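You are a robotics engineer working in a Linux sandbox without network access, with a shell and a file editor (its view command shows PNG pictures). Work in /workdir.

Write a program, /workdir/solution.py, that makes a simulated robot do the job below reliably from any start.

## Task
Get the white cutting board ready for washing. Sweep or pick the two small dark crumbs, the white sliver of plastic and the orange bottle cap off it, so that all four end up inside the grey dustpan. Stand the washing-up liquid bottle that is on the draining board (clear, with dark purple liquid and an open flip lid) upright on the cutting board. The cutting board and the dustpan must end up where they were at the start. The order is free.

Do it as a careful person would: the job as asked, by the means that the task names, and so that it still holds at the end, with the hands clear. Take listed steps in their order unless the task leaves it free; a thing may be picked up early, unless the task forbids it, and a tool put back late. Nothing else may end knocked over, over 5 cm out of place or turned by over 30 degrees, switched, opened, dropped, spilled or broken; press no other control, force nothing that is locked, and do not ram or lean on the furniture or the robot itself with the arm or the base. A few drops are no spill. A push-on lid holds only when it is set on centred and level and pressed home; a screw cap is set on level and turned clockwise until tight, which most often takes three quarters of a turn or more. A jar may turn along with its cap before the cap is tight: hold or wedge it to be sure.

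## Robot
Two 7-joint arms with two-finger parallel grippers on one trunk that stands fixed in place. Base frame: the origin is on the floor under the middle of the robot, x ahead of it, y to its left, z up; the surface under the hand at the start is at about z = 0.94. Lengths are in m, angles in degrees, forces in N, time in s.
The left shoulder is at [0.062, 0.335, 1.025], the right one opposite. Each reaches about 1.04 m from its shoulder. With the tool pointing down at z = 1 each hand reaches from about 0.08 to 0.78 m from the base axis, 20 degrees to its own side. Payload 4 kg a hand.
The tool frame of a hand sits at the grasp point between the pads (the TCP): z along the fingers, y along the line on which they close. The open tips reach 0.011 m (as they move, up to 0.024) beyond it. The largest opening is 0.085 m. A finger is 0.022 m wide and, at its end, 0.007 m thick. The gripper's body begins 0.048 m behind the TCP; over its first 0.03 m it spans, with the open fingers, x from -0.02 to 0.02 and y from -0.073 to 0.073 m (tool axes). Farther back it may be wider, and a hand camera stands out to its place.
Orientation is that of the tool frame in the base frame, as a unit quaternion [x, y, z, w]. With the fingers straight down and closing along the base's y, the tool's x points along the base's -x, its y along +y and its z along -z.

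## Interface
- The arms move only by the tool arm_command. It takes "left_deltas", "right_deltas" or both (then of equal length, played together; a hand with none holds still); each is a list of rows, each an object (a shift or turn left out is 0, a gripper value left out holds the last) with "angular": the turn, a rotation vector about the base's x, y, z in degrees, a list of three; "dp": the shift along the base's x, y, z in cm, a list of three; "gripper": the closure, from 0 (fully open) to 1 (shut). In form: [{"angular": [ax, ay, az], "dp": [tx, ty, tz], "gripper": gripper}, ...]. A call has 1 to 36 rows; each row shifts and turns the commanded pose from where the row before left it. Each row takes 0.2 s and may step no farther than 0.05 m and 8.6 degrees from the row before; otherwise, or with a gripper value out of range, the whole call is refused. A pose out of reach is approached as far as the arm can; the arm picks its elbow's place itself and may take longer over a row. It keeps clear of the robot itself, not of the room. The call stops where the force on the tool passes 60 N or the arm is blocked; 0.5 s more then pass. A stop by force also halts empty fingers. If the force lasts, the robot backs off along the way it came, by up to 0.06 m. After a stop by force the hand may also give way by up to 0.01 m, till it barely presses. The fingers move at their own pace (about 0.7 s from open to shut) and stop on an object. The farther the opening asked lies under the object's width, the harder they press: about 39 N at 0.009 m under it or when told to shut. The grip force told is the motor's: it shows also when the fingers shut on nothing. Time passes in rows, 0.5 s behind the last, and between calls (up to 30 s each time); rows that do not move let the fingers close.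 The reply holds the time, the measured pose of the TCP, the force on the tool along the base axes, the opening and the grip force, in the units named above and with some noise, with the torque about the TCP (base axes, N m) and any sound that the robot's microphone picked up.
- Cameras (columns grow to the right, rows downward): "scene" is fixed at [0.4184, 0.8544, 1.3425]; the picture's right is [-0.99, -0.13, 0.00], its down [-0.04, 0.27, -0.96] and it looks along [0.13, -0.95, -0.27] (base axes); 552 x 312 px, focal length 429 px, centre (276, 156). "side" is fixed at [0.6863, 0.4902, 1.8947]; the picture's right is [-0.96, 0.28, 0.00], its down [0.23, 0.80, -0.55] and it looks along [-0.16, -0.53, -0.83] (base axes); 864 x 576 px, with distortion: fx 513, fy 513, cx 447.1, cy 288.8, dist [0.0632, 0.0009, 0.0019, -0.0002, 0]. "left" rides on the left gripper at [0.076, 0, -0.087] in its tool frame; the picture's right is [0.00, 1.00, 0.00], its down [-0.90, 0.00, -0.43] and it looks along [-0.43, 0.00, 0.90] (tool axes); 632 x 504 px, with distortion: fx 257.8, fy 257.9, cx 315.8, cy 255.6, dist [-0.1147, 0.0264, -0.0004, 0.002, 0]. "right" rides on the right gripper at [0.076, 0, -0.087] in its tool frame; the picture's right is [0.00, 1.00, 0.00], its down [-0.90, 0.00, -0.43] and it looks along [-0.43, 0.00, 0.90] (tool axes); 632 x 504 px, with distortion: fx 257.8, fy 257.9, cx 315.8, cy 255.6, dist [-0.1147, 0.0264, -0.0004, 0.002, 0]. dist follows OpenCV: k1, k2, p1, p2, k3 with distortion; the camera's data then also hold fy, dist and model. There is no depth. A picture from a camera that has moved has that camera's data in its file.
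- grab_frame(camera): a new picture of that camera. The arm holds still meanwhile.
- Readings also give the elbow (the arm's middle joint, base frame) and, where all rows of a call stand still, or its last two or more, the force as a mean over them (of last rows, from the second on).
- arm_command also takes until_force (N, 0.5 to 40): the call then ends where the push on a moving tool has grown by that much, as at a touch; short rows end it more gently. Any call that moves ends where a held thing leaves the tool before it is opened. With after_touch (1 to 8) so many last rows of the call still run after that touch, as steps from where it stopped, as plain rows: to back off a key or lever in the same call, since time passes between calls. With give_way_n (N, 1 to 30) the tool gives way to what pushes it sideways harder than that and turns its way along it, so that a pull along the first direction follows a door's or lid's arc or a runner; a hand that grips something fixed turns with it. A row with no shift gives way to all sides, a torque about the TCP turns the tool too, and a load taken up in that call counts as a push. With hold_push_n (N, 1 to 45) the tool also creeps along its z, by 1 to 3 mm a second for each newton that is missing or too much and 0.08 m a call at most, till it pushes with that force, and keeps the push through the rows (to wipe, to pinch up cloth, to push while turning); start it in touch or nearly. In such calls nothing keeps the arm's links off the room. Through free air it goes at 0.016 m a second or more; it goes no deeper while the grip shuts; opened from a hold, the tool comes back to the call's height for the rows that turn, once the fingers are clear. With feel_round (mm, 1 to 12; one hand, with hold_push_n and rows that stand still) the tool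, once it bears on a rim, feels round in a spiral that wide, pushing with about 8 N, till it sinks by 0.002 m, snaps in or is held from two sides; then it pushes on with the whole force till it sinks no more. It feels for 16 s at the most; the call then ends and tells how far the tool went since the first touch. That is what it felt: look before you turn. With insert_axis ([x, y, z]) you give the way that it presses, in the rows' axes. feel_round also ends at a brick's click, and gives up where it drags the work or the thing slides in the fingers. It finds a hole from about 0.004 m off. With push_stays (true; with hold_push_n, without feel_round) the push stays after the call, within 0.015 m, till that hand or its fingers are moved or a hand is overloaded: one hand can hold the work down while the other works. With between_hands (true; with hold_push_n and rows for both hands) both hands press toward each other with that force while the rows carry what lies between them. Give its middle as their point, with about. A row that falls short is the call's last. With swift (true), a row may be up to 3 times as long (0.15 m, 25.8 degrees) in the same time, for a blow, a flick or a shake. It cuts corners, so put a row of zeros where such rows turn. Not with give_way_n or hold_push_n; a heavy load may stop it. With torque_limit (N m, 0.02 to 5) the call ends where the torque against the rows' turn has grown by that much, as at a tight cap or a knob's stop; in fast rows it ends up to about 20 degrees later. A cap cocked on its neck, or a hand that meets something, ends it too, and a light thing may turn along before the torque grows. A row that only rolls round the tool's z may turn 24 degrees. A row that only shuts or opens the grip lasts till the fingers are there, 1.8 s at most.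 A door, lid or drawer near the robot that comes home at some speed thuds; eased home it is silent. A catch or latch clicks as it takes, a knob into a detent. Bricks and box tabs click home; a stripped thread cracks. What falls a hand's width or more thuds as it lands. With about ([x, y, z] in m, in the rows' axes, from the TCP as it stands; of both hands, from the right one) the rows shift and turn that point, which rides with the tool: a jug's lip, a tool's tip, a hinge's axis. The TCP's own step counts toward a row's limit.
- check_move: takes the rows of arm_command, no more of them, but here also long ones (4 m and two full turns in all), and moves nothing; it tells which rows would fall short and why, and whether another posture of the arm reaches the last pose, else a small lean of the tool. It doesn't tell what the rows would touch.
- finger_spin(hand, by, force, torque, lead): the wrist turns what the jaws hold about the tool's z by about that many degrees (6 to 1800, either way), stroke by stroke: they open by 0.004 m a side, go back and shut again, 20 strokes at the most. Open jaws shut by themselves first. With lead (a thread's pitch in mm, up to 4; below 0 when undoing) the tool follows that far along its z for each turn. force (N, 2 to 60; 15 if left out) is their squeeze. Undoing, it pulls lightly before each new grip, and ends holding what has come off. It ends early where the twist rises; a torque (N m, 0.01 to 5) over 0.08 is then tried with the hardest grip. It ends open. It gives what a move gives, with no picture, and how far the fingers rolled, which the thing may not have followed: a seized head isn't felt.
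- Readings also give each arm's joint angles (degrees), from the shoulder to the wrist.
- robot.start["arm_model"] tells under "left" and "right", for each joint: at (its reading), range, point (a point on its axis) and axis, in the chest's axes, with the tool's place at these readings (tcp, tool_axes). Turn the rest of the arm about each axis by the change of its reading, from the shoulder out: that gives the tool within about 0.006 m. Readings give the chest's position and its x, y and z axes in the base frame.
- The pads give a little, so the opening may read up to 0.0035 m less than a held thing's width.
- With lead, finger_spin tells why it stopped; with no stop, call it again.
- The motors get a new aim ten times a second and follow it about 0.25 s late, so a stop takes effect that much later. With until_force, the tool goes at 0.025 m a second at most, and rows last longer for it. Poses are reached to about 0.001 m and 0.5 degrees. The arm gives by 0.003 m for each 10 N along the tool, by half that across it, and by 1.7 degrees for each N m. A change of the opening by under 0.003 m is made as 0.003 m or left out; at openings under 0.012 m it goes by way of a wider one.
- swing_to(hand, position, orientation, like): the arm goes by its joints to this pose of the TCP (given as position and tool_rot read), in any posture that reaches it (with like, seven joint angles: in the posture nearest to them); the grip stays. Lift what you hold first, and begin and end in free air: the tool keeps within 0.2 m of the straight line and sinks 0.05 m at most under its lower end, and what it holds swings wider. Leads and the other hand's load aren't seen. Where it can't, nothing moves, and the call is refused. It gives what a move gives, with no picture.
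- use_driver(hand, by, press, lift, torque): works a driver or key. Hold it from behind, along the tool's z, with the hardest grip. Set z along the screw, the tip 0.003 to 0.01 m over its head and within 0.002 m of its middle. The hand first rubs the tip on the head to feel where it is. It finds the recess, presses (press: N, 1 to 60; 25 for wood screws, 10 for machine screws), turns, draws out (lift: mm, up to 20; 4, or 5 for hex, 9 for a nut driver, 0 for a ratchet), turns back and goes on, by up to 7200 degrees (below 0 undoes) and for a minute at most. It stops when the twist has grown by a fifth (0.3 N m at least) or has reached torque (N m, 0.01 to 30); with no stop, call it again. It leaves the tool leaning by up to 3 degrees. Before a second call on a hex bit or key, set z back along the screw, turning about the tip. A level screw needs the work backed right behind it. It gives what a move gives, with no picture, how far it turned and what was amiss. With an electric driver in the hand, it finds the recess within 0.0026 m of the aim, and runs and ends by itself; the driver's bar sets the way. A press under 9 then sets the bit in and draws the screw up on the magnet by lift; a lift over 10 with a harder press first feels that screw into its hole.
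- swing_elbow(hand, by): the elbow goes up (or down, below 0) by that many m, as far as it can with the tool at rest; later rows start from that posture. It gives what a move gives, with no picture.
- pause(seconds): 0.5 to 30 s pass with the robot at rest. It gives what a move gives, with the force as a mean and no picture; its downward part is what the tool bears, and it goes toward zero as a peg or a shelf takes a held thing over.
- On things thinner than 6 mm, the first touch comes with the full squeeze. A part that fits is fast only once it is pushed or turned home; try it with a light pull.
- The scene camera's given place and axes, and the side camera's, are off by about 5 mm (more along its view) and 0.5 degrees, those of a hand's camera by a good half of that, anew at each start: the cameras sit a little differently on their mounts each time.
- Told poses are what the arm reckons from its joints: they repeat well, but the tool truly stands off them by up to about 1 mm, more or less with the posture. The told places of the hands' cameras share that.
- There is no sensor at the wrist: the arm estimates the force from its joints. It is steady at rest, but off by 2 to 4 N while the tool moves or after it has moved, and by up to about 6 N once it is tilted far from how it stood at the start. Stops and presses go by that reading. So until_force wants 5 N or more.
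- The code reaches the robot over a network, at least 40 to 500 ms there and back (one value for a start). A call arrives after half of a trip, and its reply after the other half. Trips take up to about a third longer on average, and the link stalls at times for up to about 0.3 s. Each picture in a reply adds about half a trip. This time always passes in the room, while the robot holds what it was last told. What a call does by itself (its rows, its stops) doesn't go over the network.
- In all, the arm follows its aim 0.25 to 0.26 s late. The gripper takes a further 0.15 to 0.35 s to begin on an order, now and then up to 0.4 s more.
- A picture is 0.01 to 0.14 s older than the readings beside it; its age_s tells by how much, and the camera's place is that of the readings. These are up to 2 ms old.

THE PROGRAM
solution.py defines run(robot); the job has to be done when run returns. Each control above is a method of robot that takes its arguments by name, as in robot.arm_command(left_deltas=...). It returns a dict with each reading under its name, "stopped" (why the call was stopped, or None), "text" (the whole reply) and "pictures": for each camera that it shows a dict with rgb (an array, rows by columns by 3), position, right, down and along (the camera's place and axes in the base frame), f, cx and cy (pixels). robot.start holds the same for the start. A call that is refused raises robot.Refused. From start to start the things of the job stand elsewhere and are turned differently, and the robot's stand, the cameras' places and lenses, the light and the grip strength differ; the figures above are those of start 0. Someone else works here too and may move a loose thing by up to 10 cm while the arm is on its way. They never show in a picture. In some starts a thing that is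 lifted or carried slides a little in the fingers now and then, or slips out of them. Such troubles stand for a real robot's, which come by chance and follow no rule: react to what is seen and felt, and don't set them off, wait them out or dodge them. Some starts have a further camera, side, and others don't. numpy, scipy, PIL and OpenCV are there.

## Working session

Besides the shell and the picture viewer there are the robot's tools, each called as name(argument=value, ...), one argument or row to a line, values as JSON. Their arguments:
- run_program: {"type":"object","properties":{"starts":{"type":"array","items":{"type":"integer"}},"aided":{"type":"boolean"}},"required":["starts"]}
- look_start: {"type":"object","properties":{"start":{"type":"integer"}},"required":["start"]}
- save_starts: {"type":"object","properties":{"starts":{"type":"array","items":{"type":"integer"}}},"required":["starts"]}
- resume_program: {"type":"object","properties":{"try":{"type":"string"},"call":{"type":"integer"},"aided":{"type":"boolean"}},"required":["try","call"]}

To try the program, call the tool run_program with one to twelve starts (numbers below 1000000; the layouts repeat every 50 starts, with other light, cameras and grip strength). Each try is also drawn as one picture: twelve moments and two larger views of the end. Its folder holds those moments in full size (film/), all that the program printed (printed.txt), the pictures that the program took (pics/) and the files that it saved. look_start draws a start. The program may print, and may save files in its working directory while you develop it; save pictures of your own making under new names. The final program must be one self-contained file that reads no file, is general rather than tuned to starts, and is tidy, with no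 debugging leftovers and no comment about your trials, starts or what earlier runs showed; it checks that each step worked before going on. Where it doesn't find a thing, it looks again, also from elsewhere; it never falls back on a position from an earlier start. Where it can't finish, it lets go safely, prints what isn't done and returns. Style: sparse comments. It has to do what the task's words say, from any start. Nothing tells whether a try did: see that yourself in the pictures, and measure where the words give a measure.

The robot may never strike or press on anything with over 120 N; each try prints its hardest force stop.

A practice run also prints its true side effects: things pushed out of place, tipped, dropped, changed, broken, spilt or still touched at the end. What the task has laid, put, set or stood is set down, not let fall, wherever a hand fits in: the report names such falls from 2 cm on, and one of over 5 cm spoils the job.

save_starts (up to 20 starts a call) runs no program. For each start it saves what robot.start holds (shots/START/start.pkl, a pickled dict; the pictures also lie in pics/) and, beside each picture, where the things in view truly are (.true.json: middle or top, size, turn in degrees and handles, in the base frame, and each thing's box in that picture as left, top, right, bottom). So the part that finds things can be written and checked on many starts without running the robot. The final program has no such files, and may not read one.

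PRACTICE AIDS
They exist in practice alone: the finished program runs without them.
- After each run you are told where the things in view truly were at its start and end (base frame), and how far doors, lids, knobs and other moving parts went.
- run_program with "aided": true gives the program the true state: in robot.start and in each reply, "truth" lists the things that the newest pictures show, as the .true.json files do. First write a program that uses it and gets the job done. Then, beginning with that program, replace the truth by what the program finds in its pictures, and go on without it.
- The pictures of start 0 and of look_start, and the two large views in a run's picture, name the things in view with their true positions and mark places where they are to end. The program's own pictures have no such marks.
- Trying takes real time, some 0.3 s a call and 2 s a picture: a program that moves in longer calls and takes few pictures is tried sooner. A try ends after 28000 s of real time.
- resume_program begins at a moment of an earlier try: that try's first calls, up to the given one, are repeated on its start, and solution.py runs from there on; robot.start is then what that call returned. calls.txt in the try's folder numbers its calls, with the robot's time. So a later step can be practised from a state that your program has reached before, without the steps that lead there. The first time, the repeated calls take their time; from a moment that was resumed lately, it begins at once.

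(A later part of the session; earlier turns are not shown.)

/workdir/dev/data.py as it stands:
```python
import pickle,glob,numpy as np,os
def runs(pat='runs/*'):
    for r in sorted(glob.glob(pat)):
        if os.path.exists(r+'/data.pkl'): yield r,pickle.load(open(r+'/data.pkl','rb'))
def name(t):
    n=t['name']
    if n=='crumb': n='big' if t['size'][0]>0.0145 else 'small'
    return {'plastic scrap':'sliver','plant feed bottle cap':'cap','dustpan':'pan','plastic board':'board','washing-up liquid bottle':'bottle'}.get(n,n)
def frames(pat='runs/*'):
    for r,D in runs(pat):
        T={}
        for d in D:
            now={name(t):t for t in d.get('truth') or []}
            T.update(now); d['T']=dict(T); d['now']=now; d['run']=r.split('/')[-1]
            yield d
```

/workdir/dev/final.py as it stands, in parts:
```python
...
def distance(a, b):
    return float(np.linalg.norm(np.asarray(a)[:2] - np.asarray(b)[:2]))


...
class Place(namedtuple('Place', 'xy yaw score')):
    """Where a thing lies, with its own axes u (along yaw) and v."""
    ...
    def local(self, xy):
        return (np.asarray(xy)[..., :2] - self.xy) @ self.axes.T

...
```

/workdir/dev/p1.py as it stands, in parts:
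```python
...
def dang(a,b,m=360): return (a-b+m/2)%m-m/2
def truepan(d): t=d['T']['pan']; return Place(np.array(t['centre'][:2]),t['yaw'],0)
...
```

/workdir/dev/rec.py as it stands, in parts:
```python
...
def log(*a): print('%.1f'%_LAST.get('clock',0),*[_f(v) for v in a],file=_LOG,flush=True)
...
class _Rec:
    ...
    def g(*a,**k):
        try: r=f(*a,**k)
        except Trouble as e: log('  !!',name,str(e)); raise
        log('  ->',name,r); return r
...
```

run_program(
  starts=[118,119,120,121,123,124,125,127,128,113],
  aided=true,
)

```text
start 118: the program ran to its end; ended at 492 s after 296 calls; force stops 0; side effects: none; picture: runs/014_start118/film.png
truly, at the start (base frame, m): crumb middle [0.482, 0.09, 0.954], turned -90.0 degrees; dustpan middle [0.726, -0.394, 0.972], turned 154.0 degrees; crumb middle [0.461, 0.03, 0.954], turned -90.0 degrees; plastic scrap middle [0.469, -0.05, 0.955], turned -90.0 degrees; plant feed bottle cap middle [0.56, 0.06, 0.963], turned -90.0 degrees; washing-up liquid bottle middle [0.816, 0.189, 1.041], turned -148.0 degrees; plastic board middle [0.5, 0.03, 0.945], turned -90.0 degrees; sponge middle [0.71, 0.03, 0.956]
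truly, at the end (base frame, m): crumb middle [0.728, -0.392, 0.946], turned 142.0 degrees; dustpan middle [0.728, -0.396, 0.972], turned 155.0 degrees; crumb middle [0.692, -0.374, 0.946], turned 27.0 degrees; plastic scrap middle [0.728, -0.342, 0.948], turned -88.0 degrees; plant feed bottle cap middle [0.684, -0.43, 0.956], turned -93.0 degrees; washing-up liquid bottle middle [0.503, 0.054, 1.052], turned 165.0 degrees; plastic board middle [0.5, 0.03, 0.945], turned -90.0 degrees; washing-up liquid bottle flip lid middle [0.511, 0.082, 1.157], turned to 176.2 degrees (shut 0.0, open 185.0); washing-up liquid bottle cap middle [0.503, 0.054, 1.154], turned 165.0 degrees; sponge middle [0.71, 0.03, 0.956]; kitchen light switch middle [0.885, 0.041, 1.281], turned to 5.0 degrees (shut -5.0, open 5.0)
truly, parts that move: washing-up liquid bottle flip lid turns from 0 (shut) to 185 (open) degrees: 176 at the start, 176 to 176.2 on the way, 176.2 at the end; kitchen light switch turns from -5 (shut) to 5 (open) degrees: 5 at the start, 5 to 5 on the way, 5 at the end; tap lever turns from 0 (shut) to 26 (open) degrees: -0 at the start, -0 to -0 on the way, -0 at the end; tap temperature swivel turns from -45 (shut) to 45 (open) degrees: 0 at the start, 0 to 0 on the way, 0 at the end; tap spout turns from -75 (shut) to 75 (open) degrees: -27.8 at the start, -27.8 to -27.8 on the way, -27.8 at the end
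t 492.2 pics 82

start 119: the program ran to its end; ended at 471 s after 297 calls; force stops 0; side effects: none; picture: runs/014_start119/film.png
truly, at the start (base frame, m): crumb middle [0.482, 0.09, 0.954], turned -90.0 degrees; dustpan middle [0.682, -0.369, 0.972], turned 154.0 degrees; crumb middle [0.461, 0.03, 0.954], turned -90.0 degrees; plastic scrap middle [0.469, -0.05, 0.955], turned -90.0 degrees; plant feed bottle cap middle [0.56, 0.06, 0.963], turned -90.0 degrees; washing-up liquid bottle middle [0.457, 0.253, 1.041], turned -48.0 degrees; plastic board middle [0.5, 0.03, 0.945], turned -90.0 degrees; washing-up liquid bottle flip lid middle [0.436, 0.234, 1.146], turned to 176.0 degrees (shut 0.0, open 185.0); washing-up liquid bottle cap middle [0.457, 0.253, 1.143], turned -48.0 degrees
truly, at the end (base frame, m): crumb middle [0.544, -0.255, 0.942], turned -123.0 degrees; dustpan middle [0.683, -0.375, 0.972], turned 157.0 degrees; crumb middle [0.615, -0.351, 0.946], turned -29.0 degrees; plastic scrap middle [0.666, -0.328, 0.948], turned -134.0 degrees; plant feed bottle cap middle [0.637, -0.406, 0.956], turned -85.0 degrees; washing-up liquid bottle middle [0.501, 0.055, 1.052], turned -46.0 degrees; plastic board middle [0.501, 0.03, 0.945], turned -90.0 degrees; washing-up liquid bottle flip lid middle [0.48, 0.035, 1.157], turned to 176.1 degrees (shut 0.0, open 185.0); washing-up liquid bottle cap middle [0.501, 0.055, 1.154], turned -46.0 degrees; sponge middle [0.71, 0.03, 0.956]; kitchen light switch middle [0.885, 0.041, 1.281], turned to 5.0 degrees (shut -5.0, open 5.0)
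truly, parts that move: washing-up liquid bottle flip lid turns from 0 (shut) to 185 (open) degrees: 176 at the start, 176 to 176.1 on the way, 176.1 at the end; kitchen light switch turns from -5 (shut) to 5 (open) degrees: 5 at the start, 5 to 5 on the way, 5 at the end; tap lever turns from 0 (shut) to 26 (open) degrees: -0 at the start, -0 to -0 on the way, -0 at the end; tap temperature swivel turns from -45 (shut) to 45 (open) degrees: 0 at the start, 0 to 0 on the way, 0 at the end; tap spout turns from -75 (shut) to 75 (open) degrees: -27.8 at the start, -27.8 to -27.8 on the way, -27.8 at the end
Not done: a crumb is not seen in the dustpan.
t 471.0 pics 87

start 120: the program ran to its end; ended at 382 s after 254 calls; force stops 0; side effects: none; picture: runs/014_start120/film.png
truly, at the start (base frame, m): crumb middle [0.432, 0.09, 0.954], turned -90.0 degrees; dustpan middle [0.652, -0.406, 0.972], turned 143.0 degrees; crumb middle [0.411, 0.03, 0.954], turned -90.0 degrees; plastic scrap middle [0.419, -0.05, 0.955], turned -90.0 degrees; plant feed bottle cap middle [0.51, 0.06, 0.963], turned -90.0 degrees; washing-up liquid bottle middle [0.745, 0.264, 1.041], turned 0.0 degrees; plastic board middle [0.45, 0.03, 0.945], turned -90.0 degrees; sponge middle [0.66, 0.03, 0.956]; washing-up liquid bottle flip lid middle [0.745, 0.235, 1.146], turned to 176.0 degrees (shut 0.0, open 185.0); washing-up liquid bottle cap middle [0.745, 0.264, 1.143], turned 0.0 degrees
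truly, at the end (base frame, m): crumb middle [0.615, -0.377, 0.947], turned -24.0 degrees; dustpan middle [0.653, -0.408, 0.972], turned 142.0 degrees; plastic scrap middle [0.661, -0.353, 0.948], turned -72.0 degrees; plant feed bottle cap middle [0.599, -0.428, 0.956], turned -106.0 degrees; washing-up liquid bottle middle [0.451, 0.045, 1.052], turned -56.0 degrees; plastic board middle [0.452, 0.03, 0.945], turned -90.0 degrees; washing-up liquid bottle cap middle [0.451, 0.045, 1.154], turned -56.0 degrees; washing-up liquid bottle flip lid middle [0.427, 0.029, 1.157], turned to 176.2 degrees (shut 0.0, open 185.0); sponge middle [0.66, 0.03, 0.956]; kitchen light switch middle [0.835, 0.041, 1.281], turned to 5.0 degrees (shut -5.0, open 5.0); tap lever middle [0.699, 0.514, 1.25], turned to -0.0 degrees (shut 0.0, open 26.0)
truly, parts that move: washing-up liquid bottle flip lid turns from 0 (shut) to 185 (open) degrees: 176 at the start, 176 to 176.2 on the way, 176.2 at the end; tap lever turns from 0 (shut) to 26 (open) degrees: -0 at the start, -0 to -0 on the way, -0 at the end; tap spout turns from -75 (shut) to 75 (open) degrees: -27.8 at the start, -27.8 to -27.8 on the way, -27.8 at the end; kitchen light switch turns from -5 (shut) to 5 (open) degrees: 5 at the start, 5 to 5 on the way, 5 at the end; tap temperature swivel turns from -45 (shut) to 45 (open) degrees: 0 at the start, 0 to 0 on the way, 0 at the end
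Not done: a crumb is not seen in the dustpan.
t 382.1 pics 90

start 121: the program ran to its end; ended at 481 s after 252 calls; force stops 0; side effects: none; picture: runs/014_start121/film.png
truly, at the start (base frame, m): crumb middle [0.482, 0.09, 0.954], turned -90.0 degrees; dustpan middle [0.714, -0.39, 0.972], turned 178.0 degrees; crumb middle [0.461, 0.03, 0.954], turned -90.0 degrees; plastic scrap middle [0.469, -0.05, 0.955], turned -90.0 degrees; plant feed bottle cap middle [0.56, 0.06, 0.963], turned -90.0 degrees; washing-up liquid bottle middle [0.436, 0.323, 1.041], turned -101.0 degrees; plastic board middle [0.5, 0.03, 0.945], turned -90.0 degrees; washing-up liquid bottle flip lid middle [0.408, 0.328, 1.146], turned to 176.0 degrees (shut 0.0, open 185.0); washing-up liquid bottle cap middle [0.436, 0.323, 1.143], turned -101.0 degrees; sponge middle [0.71, 0.03, 0.956]
truly, at the end (base frame, m): crumb middle [0.704, -0.402, 0.947], turned -58.0 degrees; dustpan middle [0.718, -0.39, 0.972], turned 179.0 degrees; plastic scrap middle [0.694, -0.345, 0.948], turned -89.0 degrees; plant feed bottle cap middle [0.645, -0.395, 0.956], turned -103.0 degrees; washing-up liquid bottle middle [0.506, 0.053, 1.052], turned -101.0 degrees; plastic board middle [0.502, 0.03, 0.945], turned -89.0 degrees; washing-up liquid bottle flip lid middle [0.478, 0.059, 1.157], turned to 176.2 degrees (shut 0.0, open 185.0); washing-up liquid bottle cap middle [0.506, 0.053, 1.154], turned -101.0 degrees; sponge middle [0.71, 0.03, 0.956]; kitchen light switch middle [0.885, 0.041, 1.281], turned to 5.0 degrees (shut -5.0, open 5.0)
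truly, parts that move: washing-up liquid bottle flip lid turns from 0 (shut) to 185 (open) degrees: 176 at the start, 176 to 176.2 on the way, 176.2 at the end; kitchen light switch turns from -5 (shut) to 5 (open) degrees: 5 at the start, 5 to 5 on the way, 5 at the end; tap spout turns from -75 (shut) to 75 (open) degrees: -27.8 at the start, -27.8 to -27.8 on the way, -27.8 at the end; tap lever turns from 0 (shut) to 26 (open) degrees: -0 at the start, -0 to -0 on the way, -0 at the end; tap temperature swivel turns from -45 (shut) to 45 (open) degrees: 0 at the start, 0 to 0 on the way, 0 at the end
t 481.0 pics 77

start 123: the program ran to its end; ended at 650 s after 319 calls; force stops 0; side effects: none; picture: runs/014_start123/film.png
truly, at the start (base frame, m): crumb middle [0.532, 0.09, 0.954], turned -90.0 degrees; dustpan middle [0.614, -0.362, 0.972], turned 15.0 degrees; crumb middle [0.511, 0.03, 0.954], turned -90.0 degrees; plastic scrap middle [0.519, -0.05, 0.955], turned -90.0 degrees; plant feed bottle cap middle [0.61, 0.06, 0.963], turned -90.0 degrees; washing-up liquid bottle middle [0.715, 0.196, 1.041], turned 16.0 degrees; plastic board middle [0.55, 0.03, 0.945], turned -90.0 degrees; washing-up liquid bottle cap middle [0.715, 0.196, 1.143], turned 16.0 degrees; washing-up liquid bottle flip lid middle [0.723, 0.168, 1.146], turned to 176.0 degrees (shut 0.0, open 185.0)
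truly, at the end (base frame, m): crumb middle [0.707, -0.268, 0.948], turned -84.0 degrees; dustpan middle [0.614, -0.363, 0.972], turned 15.0 degrees; plastic scrap middle [0.658, -0.405, 0.948], turned -57.0 degrees; plant feed bottle cap middle [0.631, -0.307, 0.956], turned -94.0 degrees; washing-up liquid bottle middle [0.552, 0.048, 1.052], turned -13.0 degrees; plastic board middle [0.55, 0.03, 0.945], turned -90.0 degrees; washing-up liquid bottle cap middle [0.552, 0.048, 1.154], turned -13.0 degrees; washing-up liquid bottle flip lid middle [0.546, 0.021, 1.157], turned to 176.2 degrees (shut 0.0, open 185.0); sponge middle [0.76, 0.03, 0.956]; kitchen light switch middle [0.935, 0.041, 1.281], turned to 5.0 degrees (shut -5.0, open 5.0)
truly, parts that move: washing-up liquid bottle flip lid turns from 0 (shut) to 185 (open) degrees: 176 at the start, 176 to 176.2 on the way, 176.2 at the end; kitchen light switch turns from -5 (shut) to 5 (open) degrees: 5 at the start, 5 to 5 on the way, 5 at the end; tap lever turns from 0 (shut) to 26 (open) degrees: -0 at the start, -0 to -0 on the way, -0 at the end; tap temperature swivel turns from -45 (shut) to 45 (open) degrees: 0 at the start, 0 to 0 on the way, 0 at the end; tap spout turns from -75 (shut) to 75 (open) degrees: -27.8 at the start, -27.8 to -27.8 on the way, -27.8 at the end
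Not done: a crumb is not seen in the dustpan.
t 649.6 pics 116

start 124: the program ran to its end; ended at 499 s after 267 calls; force stops 0; side effects: none; picture: runs/014_start124/film.png
truly, at the start (base frame, m): crumb middle [0.532, 0.09, 0.954], turned -90.0 degrees; dustpan middle [0.61, -0.397, 0.972], turned 176.0 degrees; crumb middle [0.511, 0.03, 0.954], turned -90.0 degrees; plastic scrap middle [0.519, -0.05, 0.955], turned -90.0 degrees; plant feed bottle cap middle [0.61, 0.06, 0.963], turned -90.0 degrees; washing-up liquid bottle middle [0.752, 0.316, 1.041], turned 38.0 degrees; plastic board middle [0.55, 0.03, 0.945], turned -90.0 degrees; washing-up liquid bottle cap middle [0.752, 0.316, 1.143], turned 38.0 degrees
truly, at the end (base frame, m): crumb middle [0.594, -0.378, 0.947], turned -158.0 degrees; dustpan middle [0.61, -0.397, 0.972], turned 176.0 degrees; crumb middle [0.523, -0.263, 0.942], turned 4.0 degrees; plastic scrap middle [0.521, -0.298, 0.949], turned -28.0 degrees; plant feed bottle cap middle [0.547, -0.403, 0.956], turned -110.0 degrees; washing-up liquid bottle middle [0.552, 0.047, 1.052], turned -6.0 degrees; plastic board middle [0.55, 0.03, 0.945], turned -90.0 degrees; washing-up liquid bottle cap middle [0.552, 0.047, 1.154], turned -6.0 degrees; washing-up liquid bottle flip lid middle [0.549, 0.019, 1.157], turned to 176.6 degrees (shut 0.0, open 185.0); sponge middle [0.76, 0.03, 0.956]; kitchen light switch middle [0.935, 0.041, 1.281], turned to 5.0 degrees (shut -5.0, open 5.0)
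truly, parts that move: washing-up liquid bottle flip lid turns from 0 (shut) to 185 (open) degrees: 176 at the start, 176 to 176.6 on the way, 176.6 at the end; kitchen light switch turns from -5 (shut) to 5 (open) degrees: 5 at the start, 5 to 5 on the way, 5 at the end; tap lever turns from 0 (shut) to 26 (open) degrees: -0 at the start, -0 to -0 on the way, -0 at the end; tap temperature swivel turns from -45 (shut) to 45 (open) degrees: 0 at the start, 0 to 0 on the way, 0 at the end; tap spout turns from -75 (shut) to 75 (open) degrees: -27.8 at the start, -27.8 to -27.8 on the way, -27.8 at the end
Not done: a crumb is not seen in the dustpan.
t 499.2 pics 92

start 125: the program ran to its end; ended at 398 s after 264 calls; force stops 0; side effects: none; picture: runs/014_start125/film.png
truly, at the start (base frame, m): crumb middle [0.482, 0.09, 0.954], turned -90.0 degrees; dustpan middle [0.528, -0.39, 0.972], turned 25.0 degrees; crumb middle [0.461, 0.03, 0.954], turned -90.0 degrees; plastic scrap middle [0.469, -0.05, 0.955], turned -90.0 degrees; plant feed bottle cap middle [0.56, 0.06, 0.963], turned -90.0 degrees; washing-up liquid bottle middle [0.693, 0.34, 1.041], turned -74.0 degrees; plastic board middle [0.5, 0.03, 0.945], turned -90.0 degrees; washing-up liquid bottle flip lid middle [0.665, 0.332, 1.146], turned to 176.0 degrees (shut 0.0, open 185.0); washing-up liquid bottle cap middle [0.693, 0.34, 1.143], turned -74.0 degrees
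truly, at the end (base frame, m): crumb middle [0.573, -0.376, 0.947], turned -168.0 degrees; dustpan middle [0.53, -0.384, 0.972], turned 25.0 degrees; crumb middle [0.591, -0.344, 0.947], turned -133.0 degrees; plastic scrap middle [0.562, -0.424, 0.948], turned -77.0 degrees; plant feed bottle cap middle [0.532, -0.335, 0.956], turned -82.0 degrees; washing-up liquid bottle middle [0.502, 0.05, 1.052], turned -118.0 degrees; plastic board middle [0.5, 0.03, 0.945], turned -90.0 degrees; washing-up liquid bottle flip lid middle [0.477, 0.064, 1.157], turned to 176.2 degrees (shut 0.0, open 185.0); washing-up liquid bottle cap middle [0.502, 0.05, 1.154], turned -118.0 degrees; sponge middle [0.71, 0.03, 0.956]; kitchen light switch middle [0.885, 0.041, 1.281], turned to 5.0 degrees (shut -5.0, open 5.0); tap lever middle [0.749, 0.514, 1.25], turned to -0.0 degrees (shut 0.0, open 26.0)
truly, parts that move: washing-up liquid bottle flip lid turns from 0 (shut) to 185 (open) degrees: 176 at the start, 176 to 176.2 on the way, 176.2 at the end; kitchen light switch turns from -5 (shut) to 5 (open) degrees: 5 at the start, 5 to 5 on the way, 5 at the end; tap lever turns from 0 (shut) to 26 (open) degrees: -0 at the start, -0 to -0 on the way, -0 at the end; tap temperature swivel turns from -45 (shut) to 45 (open) degrees: 0 at the start, 0 to 0 on the way, 0 at the end; tap spout turns from -75 (shut) to 75 (open) degrees: -27.8 at the start, -27.8 to -27.8 on the way, -27.8 at the end
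t 397.7 pics 83

start 127: the program ran to its end; ended at 292 s after 187 calls; force stops 1, the hardest at 60 N; side effects: none; picture: runs/014_start127/film.png
truly, at the start (base frame, m): crumb middle [0.483, 0.14, 0.954], turned -90.0 degrees; dustpan middle [0.686, -0.296, 0.972], turned -168.0 degrees; crumb middle [0.461, 0.08, 0.954], turned -90.0 degrees; plastic scrap middle [0.47, 0.0, 0.955], turned -90.0 degrees; plant feed bottle cap middle [0.56, 0.11, 0.963], turned -90.0 degrees; washing-up liquid bottle middle [0.792, 0.223, 1.041], turned 66.0 degrees; plastic board middle [0.5, 0.08, 0.945], turned -90.0 degrees
truly, at the end (base frame, m): crumb middle [0.649, -0.304, 0.947], turned 62.0 degrees; dustpan middle [0.685, -0.296, 0.972], turned -168.0 degrees; crumb middle [0.621, -0.305, 0.947], turned 1.0 degrees; plastic scrap middle [0.637, -0.225, 0.948], turned -89.0 degrees; plant feed bottle cap middle [0.671, -0.353, 0.956], turned 99.0 degrees; washing-up liquid bottle middle [0.504, 0.095, 1.052], turned 19.0 degrees; plastic board middle [0.5, 0.08, 0.945], turned -90.0 degrees; washing-up liquid bottle cap middle [0.504, 0.095, 1.154], turned 19.0 degrees; washing-up liquid bottle flip lid middle [0.513, 0.068, 1.157], turned to 176.1 degrees (shut 0.0, open 185.0); sponge middle [0.71, 0.08, 0.956]; kitchen light switch middle [0.885, 0.091, 1.281], turned to 5.0 degrees (shut -5.0, open 5.0)
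truly, parts that move: washing-up liquid bottle flip lid turns from 0 (shut) to 185 (open) degrees: 176 at the start, 176 to 176.1 on the way, 176.1 at the end; kitchen light switch turns from -5 (shut) to 5 (open) degrees: 5 at the start, 5 to 5 on the way, 5 at the end; tap spout turns from -75 (shut) to 75 (open) degrees: -27.8 at the start, -27.8 to -27.8 on the way, -27.8 at the end
t 292.4 pics 57

start 128: the program ran to its end; ended at 392 s after 247 calls; force stops 0; side effects: none; picture: runs/014_start128/film.png
truly, at the start (base frame, m): crumb middle [0.432, 0.09, 0.954], turned -90.0 degrees; dustpan middle [0.629, -0.373, 0.972], turned 109.0 degrees; crumb middle [0.411, 0.03, 0.954], turned -90.0 degrees; plastic scrap middle [0.419, -0.05, 0.955], turned -90.0 degrees; plant feed bottle cap middle [0.51, 0.06, 0.963], turned -90.0 degrees; washing-up liquid bottle middle [0.782, 0.216, 1.041], turned -44.0 degrees; plastic board middle [0.45, 0.03, 0.945], turned -90.0 degrees; sponge middle [0.66, 0.03, 0.956]; washing-up liquid bottle flip lid middle [0.762, 0.195, 1.146], turned to 176.0 degrees (shut 0.0, open 185.0)
truly, at the end (base frame, m): crumb middle [0.616, -0.309, 0.947], turned 39.0 degrees; dustpan middle [0.633, -0.373, 0.972], turned 108.0 degrees; crumb middle [0.621, -0.339, 0.946], turned -108.0 degrees; plastic scrap middle [0.674, -0.333, 0.948], turned -92.0 degrees; plant feed bottle cap middle [0.577, -0.363, 0.956], turned -96.0 degrees; washing-up liquid bottle middle [0.453, 0.047, 1.052], turned -99.0 degrees; plastic board middle [0.454, 0.029, 0.945], turned -89.0 degrees; washing-up liquid bottle flip lid middle [0.425, 0.052, 1.157], turned to 176.2 degrees (shut 0.0, open 185.0); washing-up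 liquid bottle cap middle [0.453, 0.047, 1.154], turned -99.0 degrees; sponge middle [0.66, 0.03, 0.956]; kitchen light switch middle [0.835, 0.041, 1.281], turned to 5.0 degrees (shut -5.0, open 5.0)
truly, parts that move: washing-up liquid bottle flip lid turns from 0 (shut) to 185 (open) degrees: 176 at the start, 176 to 176.2 on the way, 176.2 at the end; tap lever turns from 0 (shut) to 26 (open) degrees: -0 at the start, -0 to -0 on the way, -0 at the end; tap spout turns from -75 (shut) to 75 (open) degrees: -27.8 at the start, -27.8 to -27.8 on the way, -27.8 at the end; kitchen light switch turns from -5 (shut) to 5 (open) degrees: 5 at the start, 5 to 5 on the way, 5 at the end; tap temperature swivel turns from -45 (shut) to 45 (open) degrees: 0 at the start, 0 to 0 on the way, 0 at the end
t 392.4 pics 72

start 113: the program ran to its end; ended at 393 s after 239 calls; force stops 0; side effects: none; picture: runs/014_start113/film.png
truly, at the start (base frame, m): crumb middle [0.482, 0.14, 0.954], turned -90.0 degrees; dustpan middle [0.668, -0.312, 0.972], turned -155.0 degrees; crumb middle [0.461, 0.08, 0.954], turned -90.0 degrees; plastic scrap middle [0.469, 0.0, 0.955], turned -90.0 degrees; plant feed bottle cap middle [0.56, 0.11, 0.963], turned -90.0 degrees; washing-up liquid bottle middle [0.732, 0.317, 1.041], turned 151.0 degrees; plastic board middle [0.5, 0.08, 0.945], turned -90.0 degrees; washing-up liquid bottle cap middle [0.732, 0.317, 1.143], turned 151.0 degrees
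truly, at the end (base frame, m): crumb middle [0.622, -0.333, 0.947], turned 65.0 degrees; dustpan middle [0.668, -0.312, 0.972], turned -155.0 degrees; plastic scrap middle [0.62, -0.28, 0.948], turned 123.0 degrees; plant feed bottle cap middle [0.664, -0.359, 0.965], turned -127.0 degrees; washing-up liquid bottle middle [0.501, 0.098, 1.052], turned 108.0 degrees; plastic board middle [0.5, 0.08, 0.945], turned -90.0 degrees; washing-up liquid bottle cap middle [0.501, 0.098, 1.154], turned 108.0 degrees; washing-up liquid bottle flip lid middle [0.528, 0.107, 1.157], turned to 176.2 degrees (shut 0.0, open 185.0); sponge middle [0.71, 0.08, 0.956]; kitchen light switch middle [0.885, 0.091, 1.281], turned to 5.0 degrees (shut -5.0, open 5.0)
truly, parts that move: washing-up liquid bottle flip lid turns from 0 (shut) to 185 (open) degrees: 176 at the start, 176 to 176.2 on the way, 176.2 at the end; kitchen light switch turns from -5 (shut) to 5 (open) degrees: 5 at the start, 5 to 5 on the way, 5 at the end; tap lever turns from 0 (shut) to 26 (open) degrees: -0 at the start, -0 to -0 on the way, -0 at the end; tap spout turns from -75 (shut) to 75 (open) degrees: -27.8 at the start, -27.8 to -27.8 on the way, -27.8 at the end; tap temperature swivel turns from -45 (shut) to 45 (open) degrees: 0 at the start, 0 to 0 on the way, 0 at the end
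t 393.1 pics 71
```

```bash
cd /workdir && python dev/check.py 014 | sed 's/!! DROP//g; s/\[\(-\?0\.[0-9]*\) \(-\?0\.[0-9]*\)\]/(\1 \2)/g' | cut -c1-330; python dev/summ.py 014 | awk '/^runs/{p=($1~/119|124|120|123/)} p' | sed 's/search search/ss/g; s/ss ss/4s/g' | cut -c1-130
```

```text
start113 OK  board 0/0 pan 0/0 g 29,29,29,30,15,15,16,x,x,x,26 lost 3 notseen 0 search 5 carry ['0.009']  cap (0.0220 -0.1180)  sliver (0.0080 -0.1410)  big (0.1020 -0.1370)  small (0.1230 -0.1300)
start118 OK  board 0/0 pan 2/1 g 24,25,33,24,18,x,18,x,x,x,x,x,25,x,9 lost 4 notseen 1 search 0 carry ['0']  cap (0.1890 -0.0650)  sliver (0.2780 -0.2160)  big (0.1450 -0.0950)  small (0.1860 -0.0400)
start119 BAD {'cap': [30, 47], 'sliver': [34, -37], 'big': [175, -56], 'small': [72, 4]} board 1/0 pan 6/3 g 24,30,31,18,14,x,18,x,x,x,x,18,x,x lost 5 notseen 0 search 14 carry ['0']  cap (0.1850 -0.1320)  sliver (0.1220 -0.1300)  big (0.1820 -0.0490)  small (0.1870 -0.0440) Not done: a crumb is not seen in the dustpan.
start120 BAD {'cap': [30, 49], 'sliver': [28, -48], 'big': [49, -1], 'small': [168, -125]} board 2/0 pan 2/-1 g 17,16,21,13,19,15,12,x lost 1 notseen 2 search 23 carry ['0']  cap (0.1880 -0.0680)  sliver (0.2060 -0.1350)  big (0.2870 -0.1740)  small (0.1770 -0.1030) Not done: a crumb is not seen in the dustpan.
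start121 OK  board 2/1 pan 4/1 g 18,19,18,10,11,16,x,x,x,x,8 lost 2 notseen 2 search 6 carry ['0']  cap (0.0670 0.0110)  sliver (0.1490 -0.3010)  big (0.1910 -0.0970)  small (0.1760 -0.0740)
start123 BAD {'cap': [31, 50], 'sliver': [32, -52], 'big': [114, 68], 'small': [181, 59]} board 0/0 pan 1/0 g 36,29,36,38,18,19,x lost 0 notseen 23 search 0 carry ['0']  cap (0.0890 0.1400)  sliver (0.0740 0.1620)  big (0.1060 0.0550)  small (0.1460 0.0590) Not done: a crumb is not seen in the dustpan.
start124 BAD {'cap': [62, 10], 'sliver': [96, -93], 'big': [17, -18], 'small': [96, -128]} board 0/0 pan 0/0 g 24,16,21,10,x,12,11,x,x,x,x,x lost 1 notseen 0 search 19 carry ['0.028', '0']  cap (0.1450 -0.2360)  sliver (0.0490 -0.1010)  big (0.0970 -0.1280)  small (0.1320 -0.1170) Not done: a crumb is not seen in the dustpan.
start125 OK  board 0/0 pan 6/0 g 20,29,23,13,13,14,x,27,x,x,14 lost 1 notseen 1 search 12 carry ['0']  cap (0.1390 0.1130)  sliver (0.1520 0.1330)  big (0.1770 0.0990)  small (0.1920 0.0880)
start127 OK  board 0/0 pan 1/0 g 28,27,28,16,18,16,x,14 lost 0 notseen 0 search 3 carry ['0']  cap (0.0920 -0.1160)  sliver (0.0330 -0.0750)  big (0.1610 -0.1270)  small (0.1850 -0.0960)
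start128 OK  board 4/1 pan 4/-1 g 16,16,21,21,10,15,x,14,x,x,10 lost 3 notseen 1 search 0 carry ['0']  cap (0.1890 0.0230)  sliver (0.3210 0.0030)  big (0.1790 0.0010)  small (0.1420 0.0100)
runs/014_start119 
  16.9  (cap,[0.561 0.060],None,0.042,1.000) w0.042 g24 30.0 !! DROP cap [0.1850 -0.1320] 
  37.0  (cap,[0.571 -0.162],None,0.042,1.000) w0.042 g30 
  64.1  (sliver,[0.470 -0.048],180,0.020,0.193) w0.020 g31 80.9 !! DROP sliver [0.1220 -0.1300] 
  88.4  (sliver,[0.581 -0.179],135.370,0.020,0.349) w0.015 g19 
  119.5  (crumb,[0.484 0.090],71.553,0.016,0.685) w0.016 g14 135.7 !! DROP big [0.1820 -0.0490] 
  143.4  (crumb,[0.548 -0.253],244.000,0.017,1.533) w0.012 g0 w0.009 g8 STOP(#89 pick [0.5454 -0.2533 0.9835]) PICKFAIL 
  165.2  (crumb,[0.463 0.030],82.404,0.012,0.549) w0.011 g18 180.9 !! DROP small [0.1870 -0.0440] 
  187.6  (crumb,[0.544 -0.222],94.855,0.011,0.633) w0.006 g1 PICKFAIL 
  214.6  (crumb,[0.548 -0.253],245.000,0.017,1.480) w0.012 g1 w0.009 g2 w0.000 g5 STOP(#130 pick [0.5496 -0.2567 0.9803]) PICKFAIL
  236.3  (crumb,[0.543 -0.223],90.000,0.009,0.607) w0.007 g0 PICKFAIL 
  262.6  (crumb,[0.547 -0.255],246.000,0.017,1.449) w0.012 g0 w0.009 g0 w0.004 g0 PICKFAIL 
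  284.8  (crumb,[0.543 -0.224],132.294,0.009,0.631) w0.005 g19 
  315.5  (crumb,[0.547 -0.256],246.000,0.017,1.443) w0.011 g0 w0.009 g0 w0.001 g0 w0.006 g0 PICKFAIL 
  338.2  (crumb,[0.547 -0.256],247.000,0.017,1.426) w0.012 g0 w0.007 g17 STOP(#204 pick [0.5449 -0.2550 0.9793]) PICKFAIL 4s 4s 4s
  407.3  None carry 0@462.5
runs/014_start120 
  16.7  (cap,[0.510 0.059],None,0.042,1.000) w0.041 g16 30.4 !! DROP cap [0.1880 -0.0680] 
  37.3  (cap,[0.540 -0.238],None,0.042,1.000) w0.042 g17 
  63.2  (sliver,[0.419 -0.050],180,0.020,0.205) w0.019 g22 78.9 !! DROP sliver [0.2060 -0.1350] ss 
  93.6  (crumb,[0.432 0.090],77.465,0.016,0.688) w0.015 g13 109.3 !! DROP big [0.2870 -0.1740] search 
  119.1  (sliver,[0.568 -0.171],199.922,0.020,0.320) w0.019 g19 
  147.8  (crumb,[0.520 -0.078],118.352,0.015,0.684) w0.015 g14 
  183.1  (crumb,[0.413 0.029],78.344,0.012,0.545) w0.011 g17 199.0 !! DROP small [0.1770 -0.1030] 
  206.0  (crumb,[0.598 -0.208],114.613,0.010,0.435) NOTSEEN 
  218.9  (crumb,[0.598 -0.208],122.535,0.009,0.445) w0.008 g5 w0.006 g0 PICKFAIL 4s ss 
  264.9  (crumb,[0.623 -0.237],61.268,0.013,0.287) NOTSEEN 4s 4s 4s ss 
  318.0  None carry 0@373.3
runs/014_start123 
  18.1  (cap,[0.611 0.058],None,0.042,1.000) w0.042 g36 33.2 !! DROP cap [0.0890 0.1400] 
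  40.0  (cap,[0.671 -0.177],None,0.042,1.000) w0.041 g28 
  67.2  (sliver,[0.522 -0.048],180,0.020,0.166) w0.020 g37 84.4 !! DROP sliver [0.0740 0.1620] 
  92.3  (sliver,[0.658 -0.189],211.213,0.020,0.340) w0.020 g37 
  122.3  (crumb,[0.536 0.089],69.471,0.016,0.689) w0.016 g19 140.1 !! DROP big [0.1060 0.0550] 
  146.9  (crumb,[0.710 -0.270],105.000,0.017,1.076) NOTSEEN 
  163.3  (crumb,[0.515 0.029],85.436,0.011,0.569) w0.011 g19 181.0 !! DROP small [0.1460 0.0590] 
  189.4  (crumb,[0.710 -0.270],105.000,0.017,1.070) NOTSEEN 
  205.9  (crumb,[0.710 -0.270],105.000,0.017,1.082) NOTSEEN 
  223.4  (crumb,[0.771 -0.262],105.000,0.017,1.067) w0.012 g0 w0.009 g1 w0.000 g0 w0.005 g0 PICKFAIL 
  257.5  (crumb,[0.710 -0.271],105.000,0.017,1.065) NOTSEEN 
  274.6  (crumb,[0.710 -0.271],105.000,0.017,1.073) NOTSEEN 
  291.7  (crumb,[0.710 -0.271],105.000,0.017,1.078) NOTSEEN 
  308.1  (crumb,[0.710 -0.270],105.000,0.017,1.071) NOTSEEN 
  324.6  (crumb,[0.710 -0.271],105.000,0.017,1.073) NOTSEEN 
  340.9  (crumb,[0.710 -0.270],105.000,0.017,1.056) NOTSEEN 
  357.1  (crumb,[0.711 -0.271],105.000,0.017,1.067) NOTSEEN 
  373.5  (crumb,[0.710 -0.271],105.000,0.017,1.048) NOTSEEN 
  389.6  (crumb,[0.711 -0.271],105.000,0.017,1.074) NOTSEEN 
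  405.9  (crumb,[0.710 -0.270],105.000,0.017,1.074) NOTSEEN 
  423.7  (crumb,[0.710 -0.271],105.000,0.017,1.062) NOTSEEN 
  440.8  (crumb,[0.710 -0.271],105.000,0.017,1.068) NOTSEEN 
  457.5  (crumb,[0.710 -0.271],105.000,0.017,1.058) NOTSEEN 
  473.8  (crumb,[0.710 -0.271],105.000,0.017,1.052) NOTSEEN 
  490.7  (crumb,[0.710 -0.271],105.000,0.017,1.060) NOTSEEN 
  507.4  (crumb,[0.710 -0.271],105.000,0.017,1.073) NOTSEEN 
  523.5  (crumb,[0.710 -0.271],105.000,0.017,1.089) NOTSEEN 
  539.7  (crumb,[0.710 -0.271],105.000,0.017,1.054) NOTSEEN 
  556.1  (crumb,[0.710 -0.270],105.000,0.017,1.065) NOTSEEN 
  572.9  (crumb,[0.710 -0.271],105.000,0.017,1.067) NOTSEEN carry 0@640.4
runs/014_start124 
  20.2  (cap,[0.610 0.060],None,0.042,1.000) w0.043 g24 36.3 !! DROP cap [0.1450 -0.2360] 
  45.2  (cap,[0.471 -0.148],None,0.042,1.000) w0.041 g17 STOP(#31 stow [0.5756 -0.4434 0.9820]) 
  71.4  (sliver,[0.520 -0.049],180,0.020,0.174) w0.019 g21 91.2 !! DROP sliver [0.0490 -0.1010] 
  100.7  (crumb,[0.532 0.091],72.515,0.017,0.688) w0.016 g10 STOP(#55 stow [0.5184 0.0517 0.9971]) 115.6 !! DROP big [0.0970 -0.12
  126.8  (crumb,[0.512 0.077],-149.503,0.015,0.677) w0.011 g0 w0.009 g0 w0.004 g0 PICKFAIL 
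  157.2  (crumb,[0.469 0.164],-169.991,0.016,0.702) w0.016 g13 
  197.4  (crumb,[0.511 0.030],77.771,0.012,0.559) w0.011 g16 216.2 !! DROP small [0.1320 -0.1170] search 
  229.0  (crumb,[0.525 -0.262],-180.000,0.011,0.563) PICKFAIL search 
  251.1  (crumb,[0.524 -0.263],0.000,0.011,0.562) PICKFAIL search 
  276.2  (crumb,[0.525 -0.263],-170.247,0.011,0.580) PICKFAIL search 
  296.7  (crumb,[0.525 -0.262],0.000,0.011,0.570) PICKFAIL search 
  319.7  (crumb,[0.525 -0.263],-170.247,0.011,0.563) PICKFAIL 4s 4s 4s ss 
  395.0  None carry 0.028@442.8 carry 0@489.2
```

```bash
cd /workdir && cat > dev/picks.py <<'E'
import sys,re; sys.path.insert(0,'dev')
from p1 import *
for r in sorted(sum((glob.glob('runs/%s_*'%a) for a in sys.argv[1:]),[])):
    fr=list(frames(r)); L=open(r+'/log.txt').read().splitlines(); grip=None; cur=[]; kind=None
    for l in L:
        if '-> close_in' in l: kind=l.split('close_in')[1]; cur=[]
        m=re.search(r'-> plan_grip \(\[(\S+) (\S+)\],(\S+),',l)
        if m: grip=float(m.group(3))
        m=re.search(r'#(\d+) \S*\.(?:pick|settle|pinch) r \[(\S+) (\S+) (\S+)\] w (\S+) g(\d+)',l)
        if m: cur.append([float(x) for x in m.groups()])
        if '-> pick ' in l and 'crumb' in kind and len(cur)>1:
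            before=[d for d in fr if d['n']<cur[0][0]][-1]; after=[d for d in fr if d['n']>cur[-1][0]][:2][-1]
            c=np.array(cur); k=np.argmax(c[:,3]<0.979) ; xy=c[k,1:3]
            n=min(('big','small'),key=lambda n:distance(before['T'][n]['centre'],xy)); t=before['T'][n]
            if t['yaw']==-90 and t['centre'][2]>0.95 and 'None' not in l: continue
            rel=Place(xy,grip,0).local(t['centre'])*1000; P=truepan(before)
            print(r[-3:],int(c[0,0]),n[0],'tilt%3d'%t['tilt'],'uv',np.round(P.local(t['centre'])*1000).astype(int),'x%+.0f y%+.0f'%tuple(rel),'ang%+d'%dang(grip+90,t['yaw'],180),'toPan%+d'%dang(grip,P.yaw,180),'z%.1f'%((c[k,3]-0.964)*1000),' '.join('%.0f/%d@%.0f'%(w*1000,g,(z-0.964)*1000) for z,w,g in c[k+1:,3:] if z<0.9795),'FAIL moved %d'%(1000*distance(after['T'][n]['centre'],t['centre'])) if 'None' in l else 'ok')
E
python dev/picks.py 014
```

```text
113 87 b tilt  5 uv [ 162 -149] x-1 y-1 ang-18 toPan-68 z-0.8 16/15@0 ok
113 120 s tilt173 uv [ 158 -219] x-1 y+0 ang+9 toPan+70 z-0.6 3/14@4 1/0@5 FAIL moved 2
113 134 s tilt173 uv [ 156 -219] x-1 y+1 ang+7 toPan+64 z-0.8 7/1@2 6/0@5 FAIL moved 5
113 149 s tilt173 uv [ 151 -217] x-0 y+0 ang+23 toPan+64 z-0.9 8/14@1 FAIL moved 1
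113 164 s tilt173 uv [ 150 -217] x-0 y-0 ang-2 toPan+31 z-1.0 8/4@2 5/27@1 ok
118 85 b tilt 12 uv [173 -92] x+5 y+0 ang+16 toPan+1 z0.8 12/0@2 10/7@3 FAIL moved 0
118 112 s tilt173 uv [179 -65] x+2 y-1 ang+13 toPan+36 z2.5 6/1@3 6/0@3 FAIL moved 1
118 125 s tilt173 uv [180 -65] x+1 y+0 ang+3 toPan+12 z0.6 5/2@4 FAIL moved 1
118 146 s tilt173 uv [182 -61] x+1 y-0 ang+24 toPan+23 z0.9 7/2@3 6/1@1 FAIL moved 33
118 161 s tilt174 uv [196 -95] x-6 y-2 ang+24 toPan+43 z-0.5 6/23@4 FAIL moved 2
118 173 s tilt174 uv [198 -96] x-2 y-0 ang+8 toPan+22 z-0.4 6/2@3 FAIL moved 1
118 187 s tilt174 uv [199 -96] x+1 y+0 ang+18 toPan+22 z-0.3 5/25@2 ok
118 204 b tilt129 uv [ 176 -100] x-0 y+2 ang-64 toPan+0 z0.9 12/1@2 10/5@2 1/0@2 FAIL moved 24
118 218 b tilt129 uv [ 176 -126] x+4 y+2 ang-27 toPan+26 z1.9 14/0@2 13/3@3 12/9@3 ok
119 85 b tilt  7 uv [174 -46] x+0 y+1 ang-63 toPan+0 z0.9 12/0@2 9/8@3 FAIL moved 1
119 112 s tilt  2 uv [190 -76] x+7 y-2 ang+27 toPan+66 z1.3 6/1@3 6/1@3 FAIL moved 1
119 125 b tilt  5 uv [175 -51] x-6 y+2 ang+64 toPan-9 z2.6 12/1@3 9/2@3 0/5@6 FAIL moved 2
119 141 s tilt 32 uv [190 -80] x-1 y-1 ang+16 toPan+80 z0.5 7/0@1 7/0@1 FAIL moved 1
119 154 b tilt  5 uv [174 -53] x-7 y+2 ang+72 toPan-7 z2.4 12/0@3 9/0@3 4/0@5 FAIL moved 1
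119 169 s tilt 32 uv [189 -84] x+5 y-1 ang-22 toPan+63 z1.1 5/19@3 ok
119 186 b tilt  5 uv [174 -57] x-0 y+1 ang+53 toPan-26 z2.0 11/0@3 9/0@3 1/0@5 FAIL moved 0
119 200 b tilt  5 uv [173 -57] x-1 y-0 ang+6 toPan-89 z2.8 12/0@4 7/17@8 8/0@15 FAIL moved 1
120 92 b tilt  5 uv [ 303 -183] x-1 y+0 ang-20 toPan+85 z9.9 15/14@11 ok
120 128 s tilt 31 uv [ 162 -127] x+6 y+1 ang-51 toPan-65 z-1.0 8/5@1 FAIL moved 1
121 77 b tilt  5 uv [ 203 -109] x-2 y-0 ang-16 toPan+16 z-0.7 16/12@0 ok
121 94 s tilt  2 uv [ 266 -411] x-2 y+0 ang-14 toPan-11 z10.2 11/17@11 ok
121 106 s tilt  8 uv [ 169 -101] x-1 y+4 ang-19 toPan-3 z2.1 11/0@3 8/0@3 6/2@3 FAIL moved 23
121 122 s tilt173 uv [ 179 -129] x-9 y+0 ang-12 toPan+30 z0.3 9/6@2 FAIL moved 0
121 137 s tilt173 uv [ 179 -129] x-9 y+1 ang+7 toPan+45 z1.0 6/0@3 6/0@3 FAIL moved 0
121 165 s tilt173 uv [ 179 -129] x-8 y-1 ang+2 toPan+24 z0.2 7/3@2 6/0@4 FAIL moved 2
121 180 s tilt173 uv [ 176 -128] x-1 y+2 ang-36 toPan-23 z-0.7 9/18@1 ok
123 118 s tilt173 uv [179  60] x-4 y+1 ang-78 toPan+1 z2.1 12/0@3 9/1@3 0/0@4 FAIL moved 3
124 65 b tilt160 uv [ 130 -465] x+1 y-1 ang+35 toPan-36 z10.7 11/0@12 9/0@12 4/0@12 FAIL moved 95
124 79 b tilt  5 uv [ 180 -547] x+1 y-0 ang-23 toPan-85 z10.8 16/13@12 ok
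124 110 s tilt173 uv [  96 -128] x+6 y-3 ang-9 toPan+88 z28.8  FAIL moved 0
124 123 s tilt173 uv [  96 -128] x+7 y-4 ang-51 toPan+46 z29.5  FAIL moved 0
124 134 s tilt173 uv [  96 -128] x+5 y-1 ang+11 toPan-70 z27.2  FAIL moved 0
124 145 s tilt173 uv [  96 -128] x+7 y-2 ang-39 toPan+58 z28.6  FAIL moved 0
124 157 s tilt173 uv [  96 -128] x+7 y-3 ang-30 toPan+67 z28.8  FAIL moved 0
125 77 b tilt  5 uv [231 107] x+2 y+0 ang-24 toPan+52 z-1.9 16/13@-1 ok
125 115 s tilt173 uv [235  95] x-1 y-0 ang+13 toPan-41 z-1.3 8/1@2 6/2@2 FAIL moved 0
125 158 s tilt173 uv [235  95] x-0 y-0 ang+11 toPan-53 z-1.3 6/2@2 6/2@2 FAIL moved 1
125 172 s tilt173 uv [236  96] x+1 y+1 ang+44 toPan-32 z-1.3 6/16@2 FAIL moved 76
125 186 s tilt  2 uv [268 165] x+0 y+1 ang-19 toPan-89 z-0.5 11/14@0 ok
127 71 b tilt  5 uv [ 169 -169] x-2 y+1 ang-17 toPan-58 z-0.5 16/18@1 ok
127 102 s tilt  2 uv [ 182 -102] x-1 y-1 ang-9 toPan+59 z2.3 6/1@4 FAIL moved 2
127 117 s tilt 31 uv [ 183 -104] x-1 y-1 ang-41 toPan+32 z1.4 5/13@5 ok
128 77 b tilt  5 uv [499  33] x+0 y+1 ang-26 toPan+45 z9.9 16/11@11 ok
128 90 b tilt129 uv [189  21] x-1 y+1 ang+13 toPan-59 z-0.2 16/16@0 ok
128 103 b tilt  5 uv [180  -8] x-3 y+1 ang-23 toPan-24 z1.2 11/2@2 10/9@3 FAIL moved 2
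128 117 s tilt  2 uv [450  71] x-0 y+2 ang+0 toPan+72 z9.7 11/14@11 ok
128 141 b tilt  5 uv [179 -10] x-5 y-3 ang-32 toPan-25 z2.2 12/1@2 10/3@3 7/5@5 FAIL moved 5
128 155 b tilt  7 uv [177 -14] x-1 y-2 ang+69 toPan-87 z2.2 11/0@2 8/0@3 6/1@4 FAIL moved 2
128 171 b tilt  5 uv [177 -17] x-2 y+1 ang-9 toPan+2 z0.3 16/10@1 ok
```

```bash
cd /workdir && grep -n "STOP" runs/014_start127/log.txt | grep -v "pick r\|stow r" | cut -c1-220; python - <<'E'
import re
L=open('runs/014_start127/log.txt').read().splitlines()
for i,l in enumerate(L):
    m=re.search(r'F \[(.*?)\]',l)
    if m and max(abs(float(x)) for x in m.group(1).split(','))>7: print(re.sub(r'J \[.*?\]','',l)[:170])
for i,l in enumerate(L):
    if 'DROP cap' in l: print('\n'.join(re.sub(r'J \[.*?\]','',x)[:150] for x in L[i-1:i+22] if 'find_out' not in x and 'pic' not in x.split()[2]))
E
grep -n "60\|force" runs/014_start127/calls.txt | head -5
```

```text
345:286.5 #183 stand_bottle.set_bottle_down l [0.5035 0.0969 1.0609] w 0.064 g25 F [-6.1, -0.3, 1.2] J [-13, 29, -5, 124, 86, -74, -28] STOP stopped in row 11 (left hand): the force on t
292.4 #187 stand_bottle l [0.4644 0.2106 1.2591] w 0.085 g0 F [-7.2, -1.1, -0.1]  
32.7 #19 clear_board.stow r [0.5772 -0.2203 1.0142] w 0.056 g0 F [0.0, 0.2, 1.9]  
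32.7 !! DROP cap [0.0920 -0.1160]
32.7   -> stow None
33.6 #20 clear_board.release_litter r [0.5777 -0.2200 1.0488] w 0.056 g0 F [-0.9, -0.4, 0.6]  
35.8 #21 look_down.hop r [0.6636 -0.3193 1.1105] w 0.085 g0 F [-1.4, 0.0, -0.1]  
35.8    truth cap [0.5400 -0.1010 0.9520] 100.000 180
35.8   -> litter_in ((cap,[0.5520 -0.1239],None,0.042,0.962))
39.3 #23 look_down.hop r [0.5304 0.0672 1.1109] w 0.085 g0 F [-1.8, -0.3, 0.8]  
39.3   -> litter_in ((cap,[0.5405 -0.0963],None,0.042,1.000),(crumb,[0.4840 0.1387],74.315,0.016,0.685),(crumb,[0.4641 0.0794],84.248,0.012,0.537),(sl
39.3   -> next_litter (cap,[0.5405 -0.0963],None,0.042,1.000)
39.3   -> plan_grip ([0.5405 -0.0963],-68.490,0.200)
42.9 #25 close_in.hop r [0.5405 -0.0968 1.0250] w 0.066 g0 F [-0.5, -0.8, 1.8]  
42.9   -> litter_in ((cap,[0.5396 -0.1014],None,0.042,1.000))
42.9   -> close_in (cap,[0.5396 -0.1014],None,0.042,1.000)
42.9   -> plan_grip ([0.5396 -0.1014],-59.934,0.155)
34:34 60.2 s arm_command
60:60 112.5 s arm_command
90:90 160.2 s arm_command
145:145 260.9 s arm_command
146:146 260.9 s grab_frame
```

```bash
cd /workdir && grep "#18[0-7] \|#14[0-6] " runs/014_start127/log.txt | grep -v pic | cut -c1-420; tail -4 runs/014_start127/log.txt | cut -c1-100; grep -h "set_bottle_down l" runs/013_*/log.txt | sed 's/.*J/J/' | cut -c1-250 | head -4
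```

```text
256.2 #140 stand_bottle.come_before_bottle l [0.5600 0.1801 1.3003] w 0.085 g0 F [-5.2, -0.3, 0.3] J [-5, -4, 3, 116, 77, -48, -65] 
257.6 #141 stand_bottle.come_before_bottle l [0.6325 0.2933 1.2599] w 0.085 g0 F [-4.5, -0.5, -0.8] J [-9, 3, 8, 112, 76, -42, -64] 
259.6 #143 stand_bottle.come_before_bottle l [0.6739 0.2756 1.0494] w 0.085 g0 F [-3.9, 0.4, 1.0] J [-8, 30, 5, 126, 41, -62, -18] 
260.9 #145 stand_bottle.grip_bottle l [0.7240 0.2539 1.0506] w 0.085 g0 F [-4.4, 0.7, 0.0] J [-5, 33, 3, 117, 38, -56, -20] 
283.6 #181 stand_bottle.carry_bottle l [0.5029 0.0968 1.0759] w 0.064 g24 F [-6.7, 0.5, -2.4] J [-13, 27, -5, 123, 87, -74, -31] 
286.5 #183 stand_bottle.set_bottle_down l [0.5035 0.0969 1.0609] w 0.064 g25 F [-6.1, -0.3, 1.2] J [-13, 29, -5, 124, 86, -74, -28] STOP stopped in row 11 (left hand): the force on t
287.9 #184 set_bottle_down.back_off l [0.5035 0.0969 1.0609] w 0.085 g0 F [-6.4, -0.5, 1.4] J [-13, 29, -5, 124, 86, -74, -28] 
289.6 #185 set_bottle_down.back_off l [0.4637 0.2106 1.0612] w 0.085 g0 F [-6.1, -1.1, 0.0] J [-28, 29, 1, 124, 103, -86, -27] 
292.4 #187 stand_bottle l [0.4644 0.2106 1.2591] w 0.085 g0 F [-7.2, -1.1, -0.1] J [-28, 8, 1, 106, 103, -95, -64] 
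289.6    truth bottle [0.5040 0.0950 1.0520] 19.000 0
289.6   -> find_bottle ([0.5068 0.0870],18.773,0.889)
289.6   -> find_bottle ([0.5040 0.0956],16.357,0.929)
292.4 #187 stand_bottle l [0.4644 0.2106 1.2591] w 0.085 g0 F [-7.2, -1.1, -0.1] J [-28, 8, 1, 106, 
J [-6, 28, -4, 125, 89, -76, -27] STOP stopped in row 10 (left hand): the force on t
J [-7, 30, 0, 121, 78, -73, -29] STOP stopped in row 10 (left hand): the force on t
J [-3, 29, -2, 122, 82, -74, -28] STOP stopped in row 10 (left hand): the force on t
J [-1, 28, 3, 125, 89, -80, -27] STOP stopped in row 10 (left hand): the force on t
```

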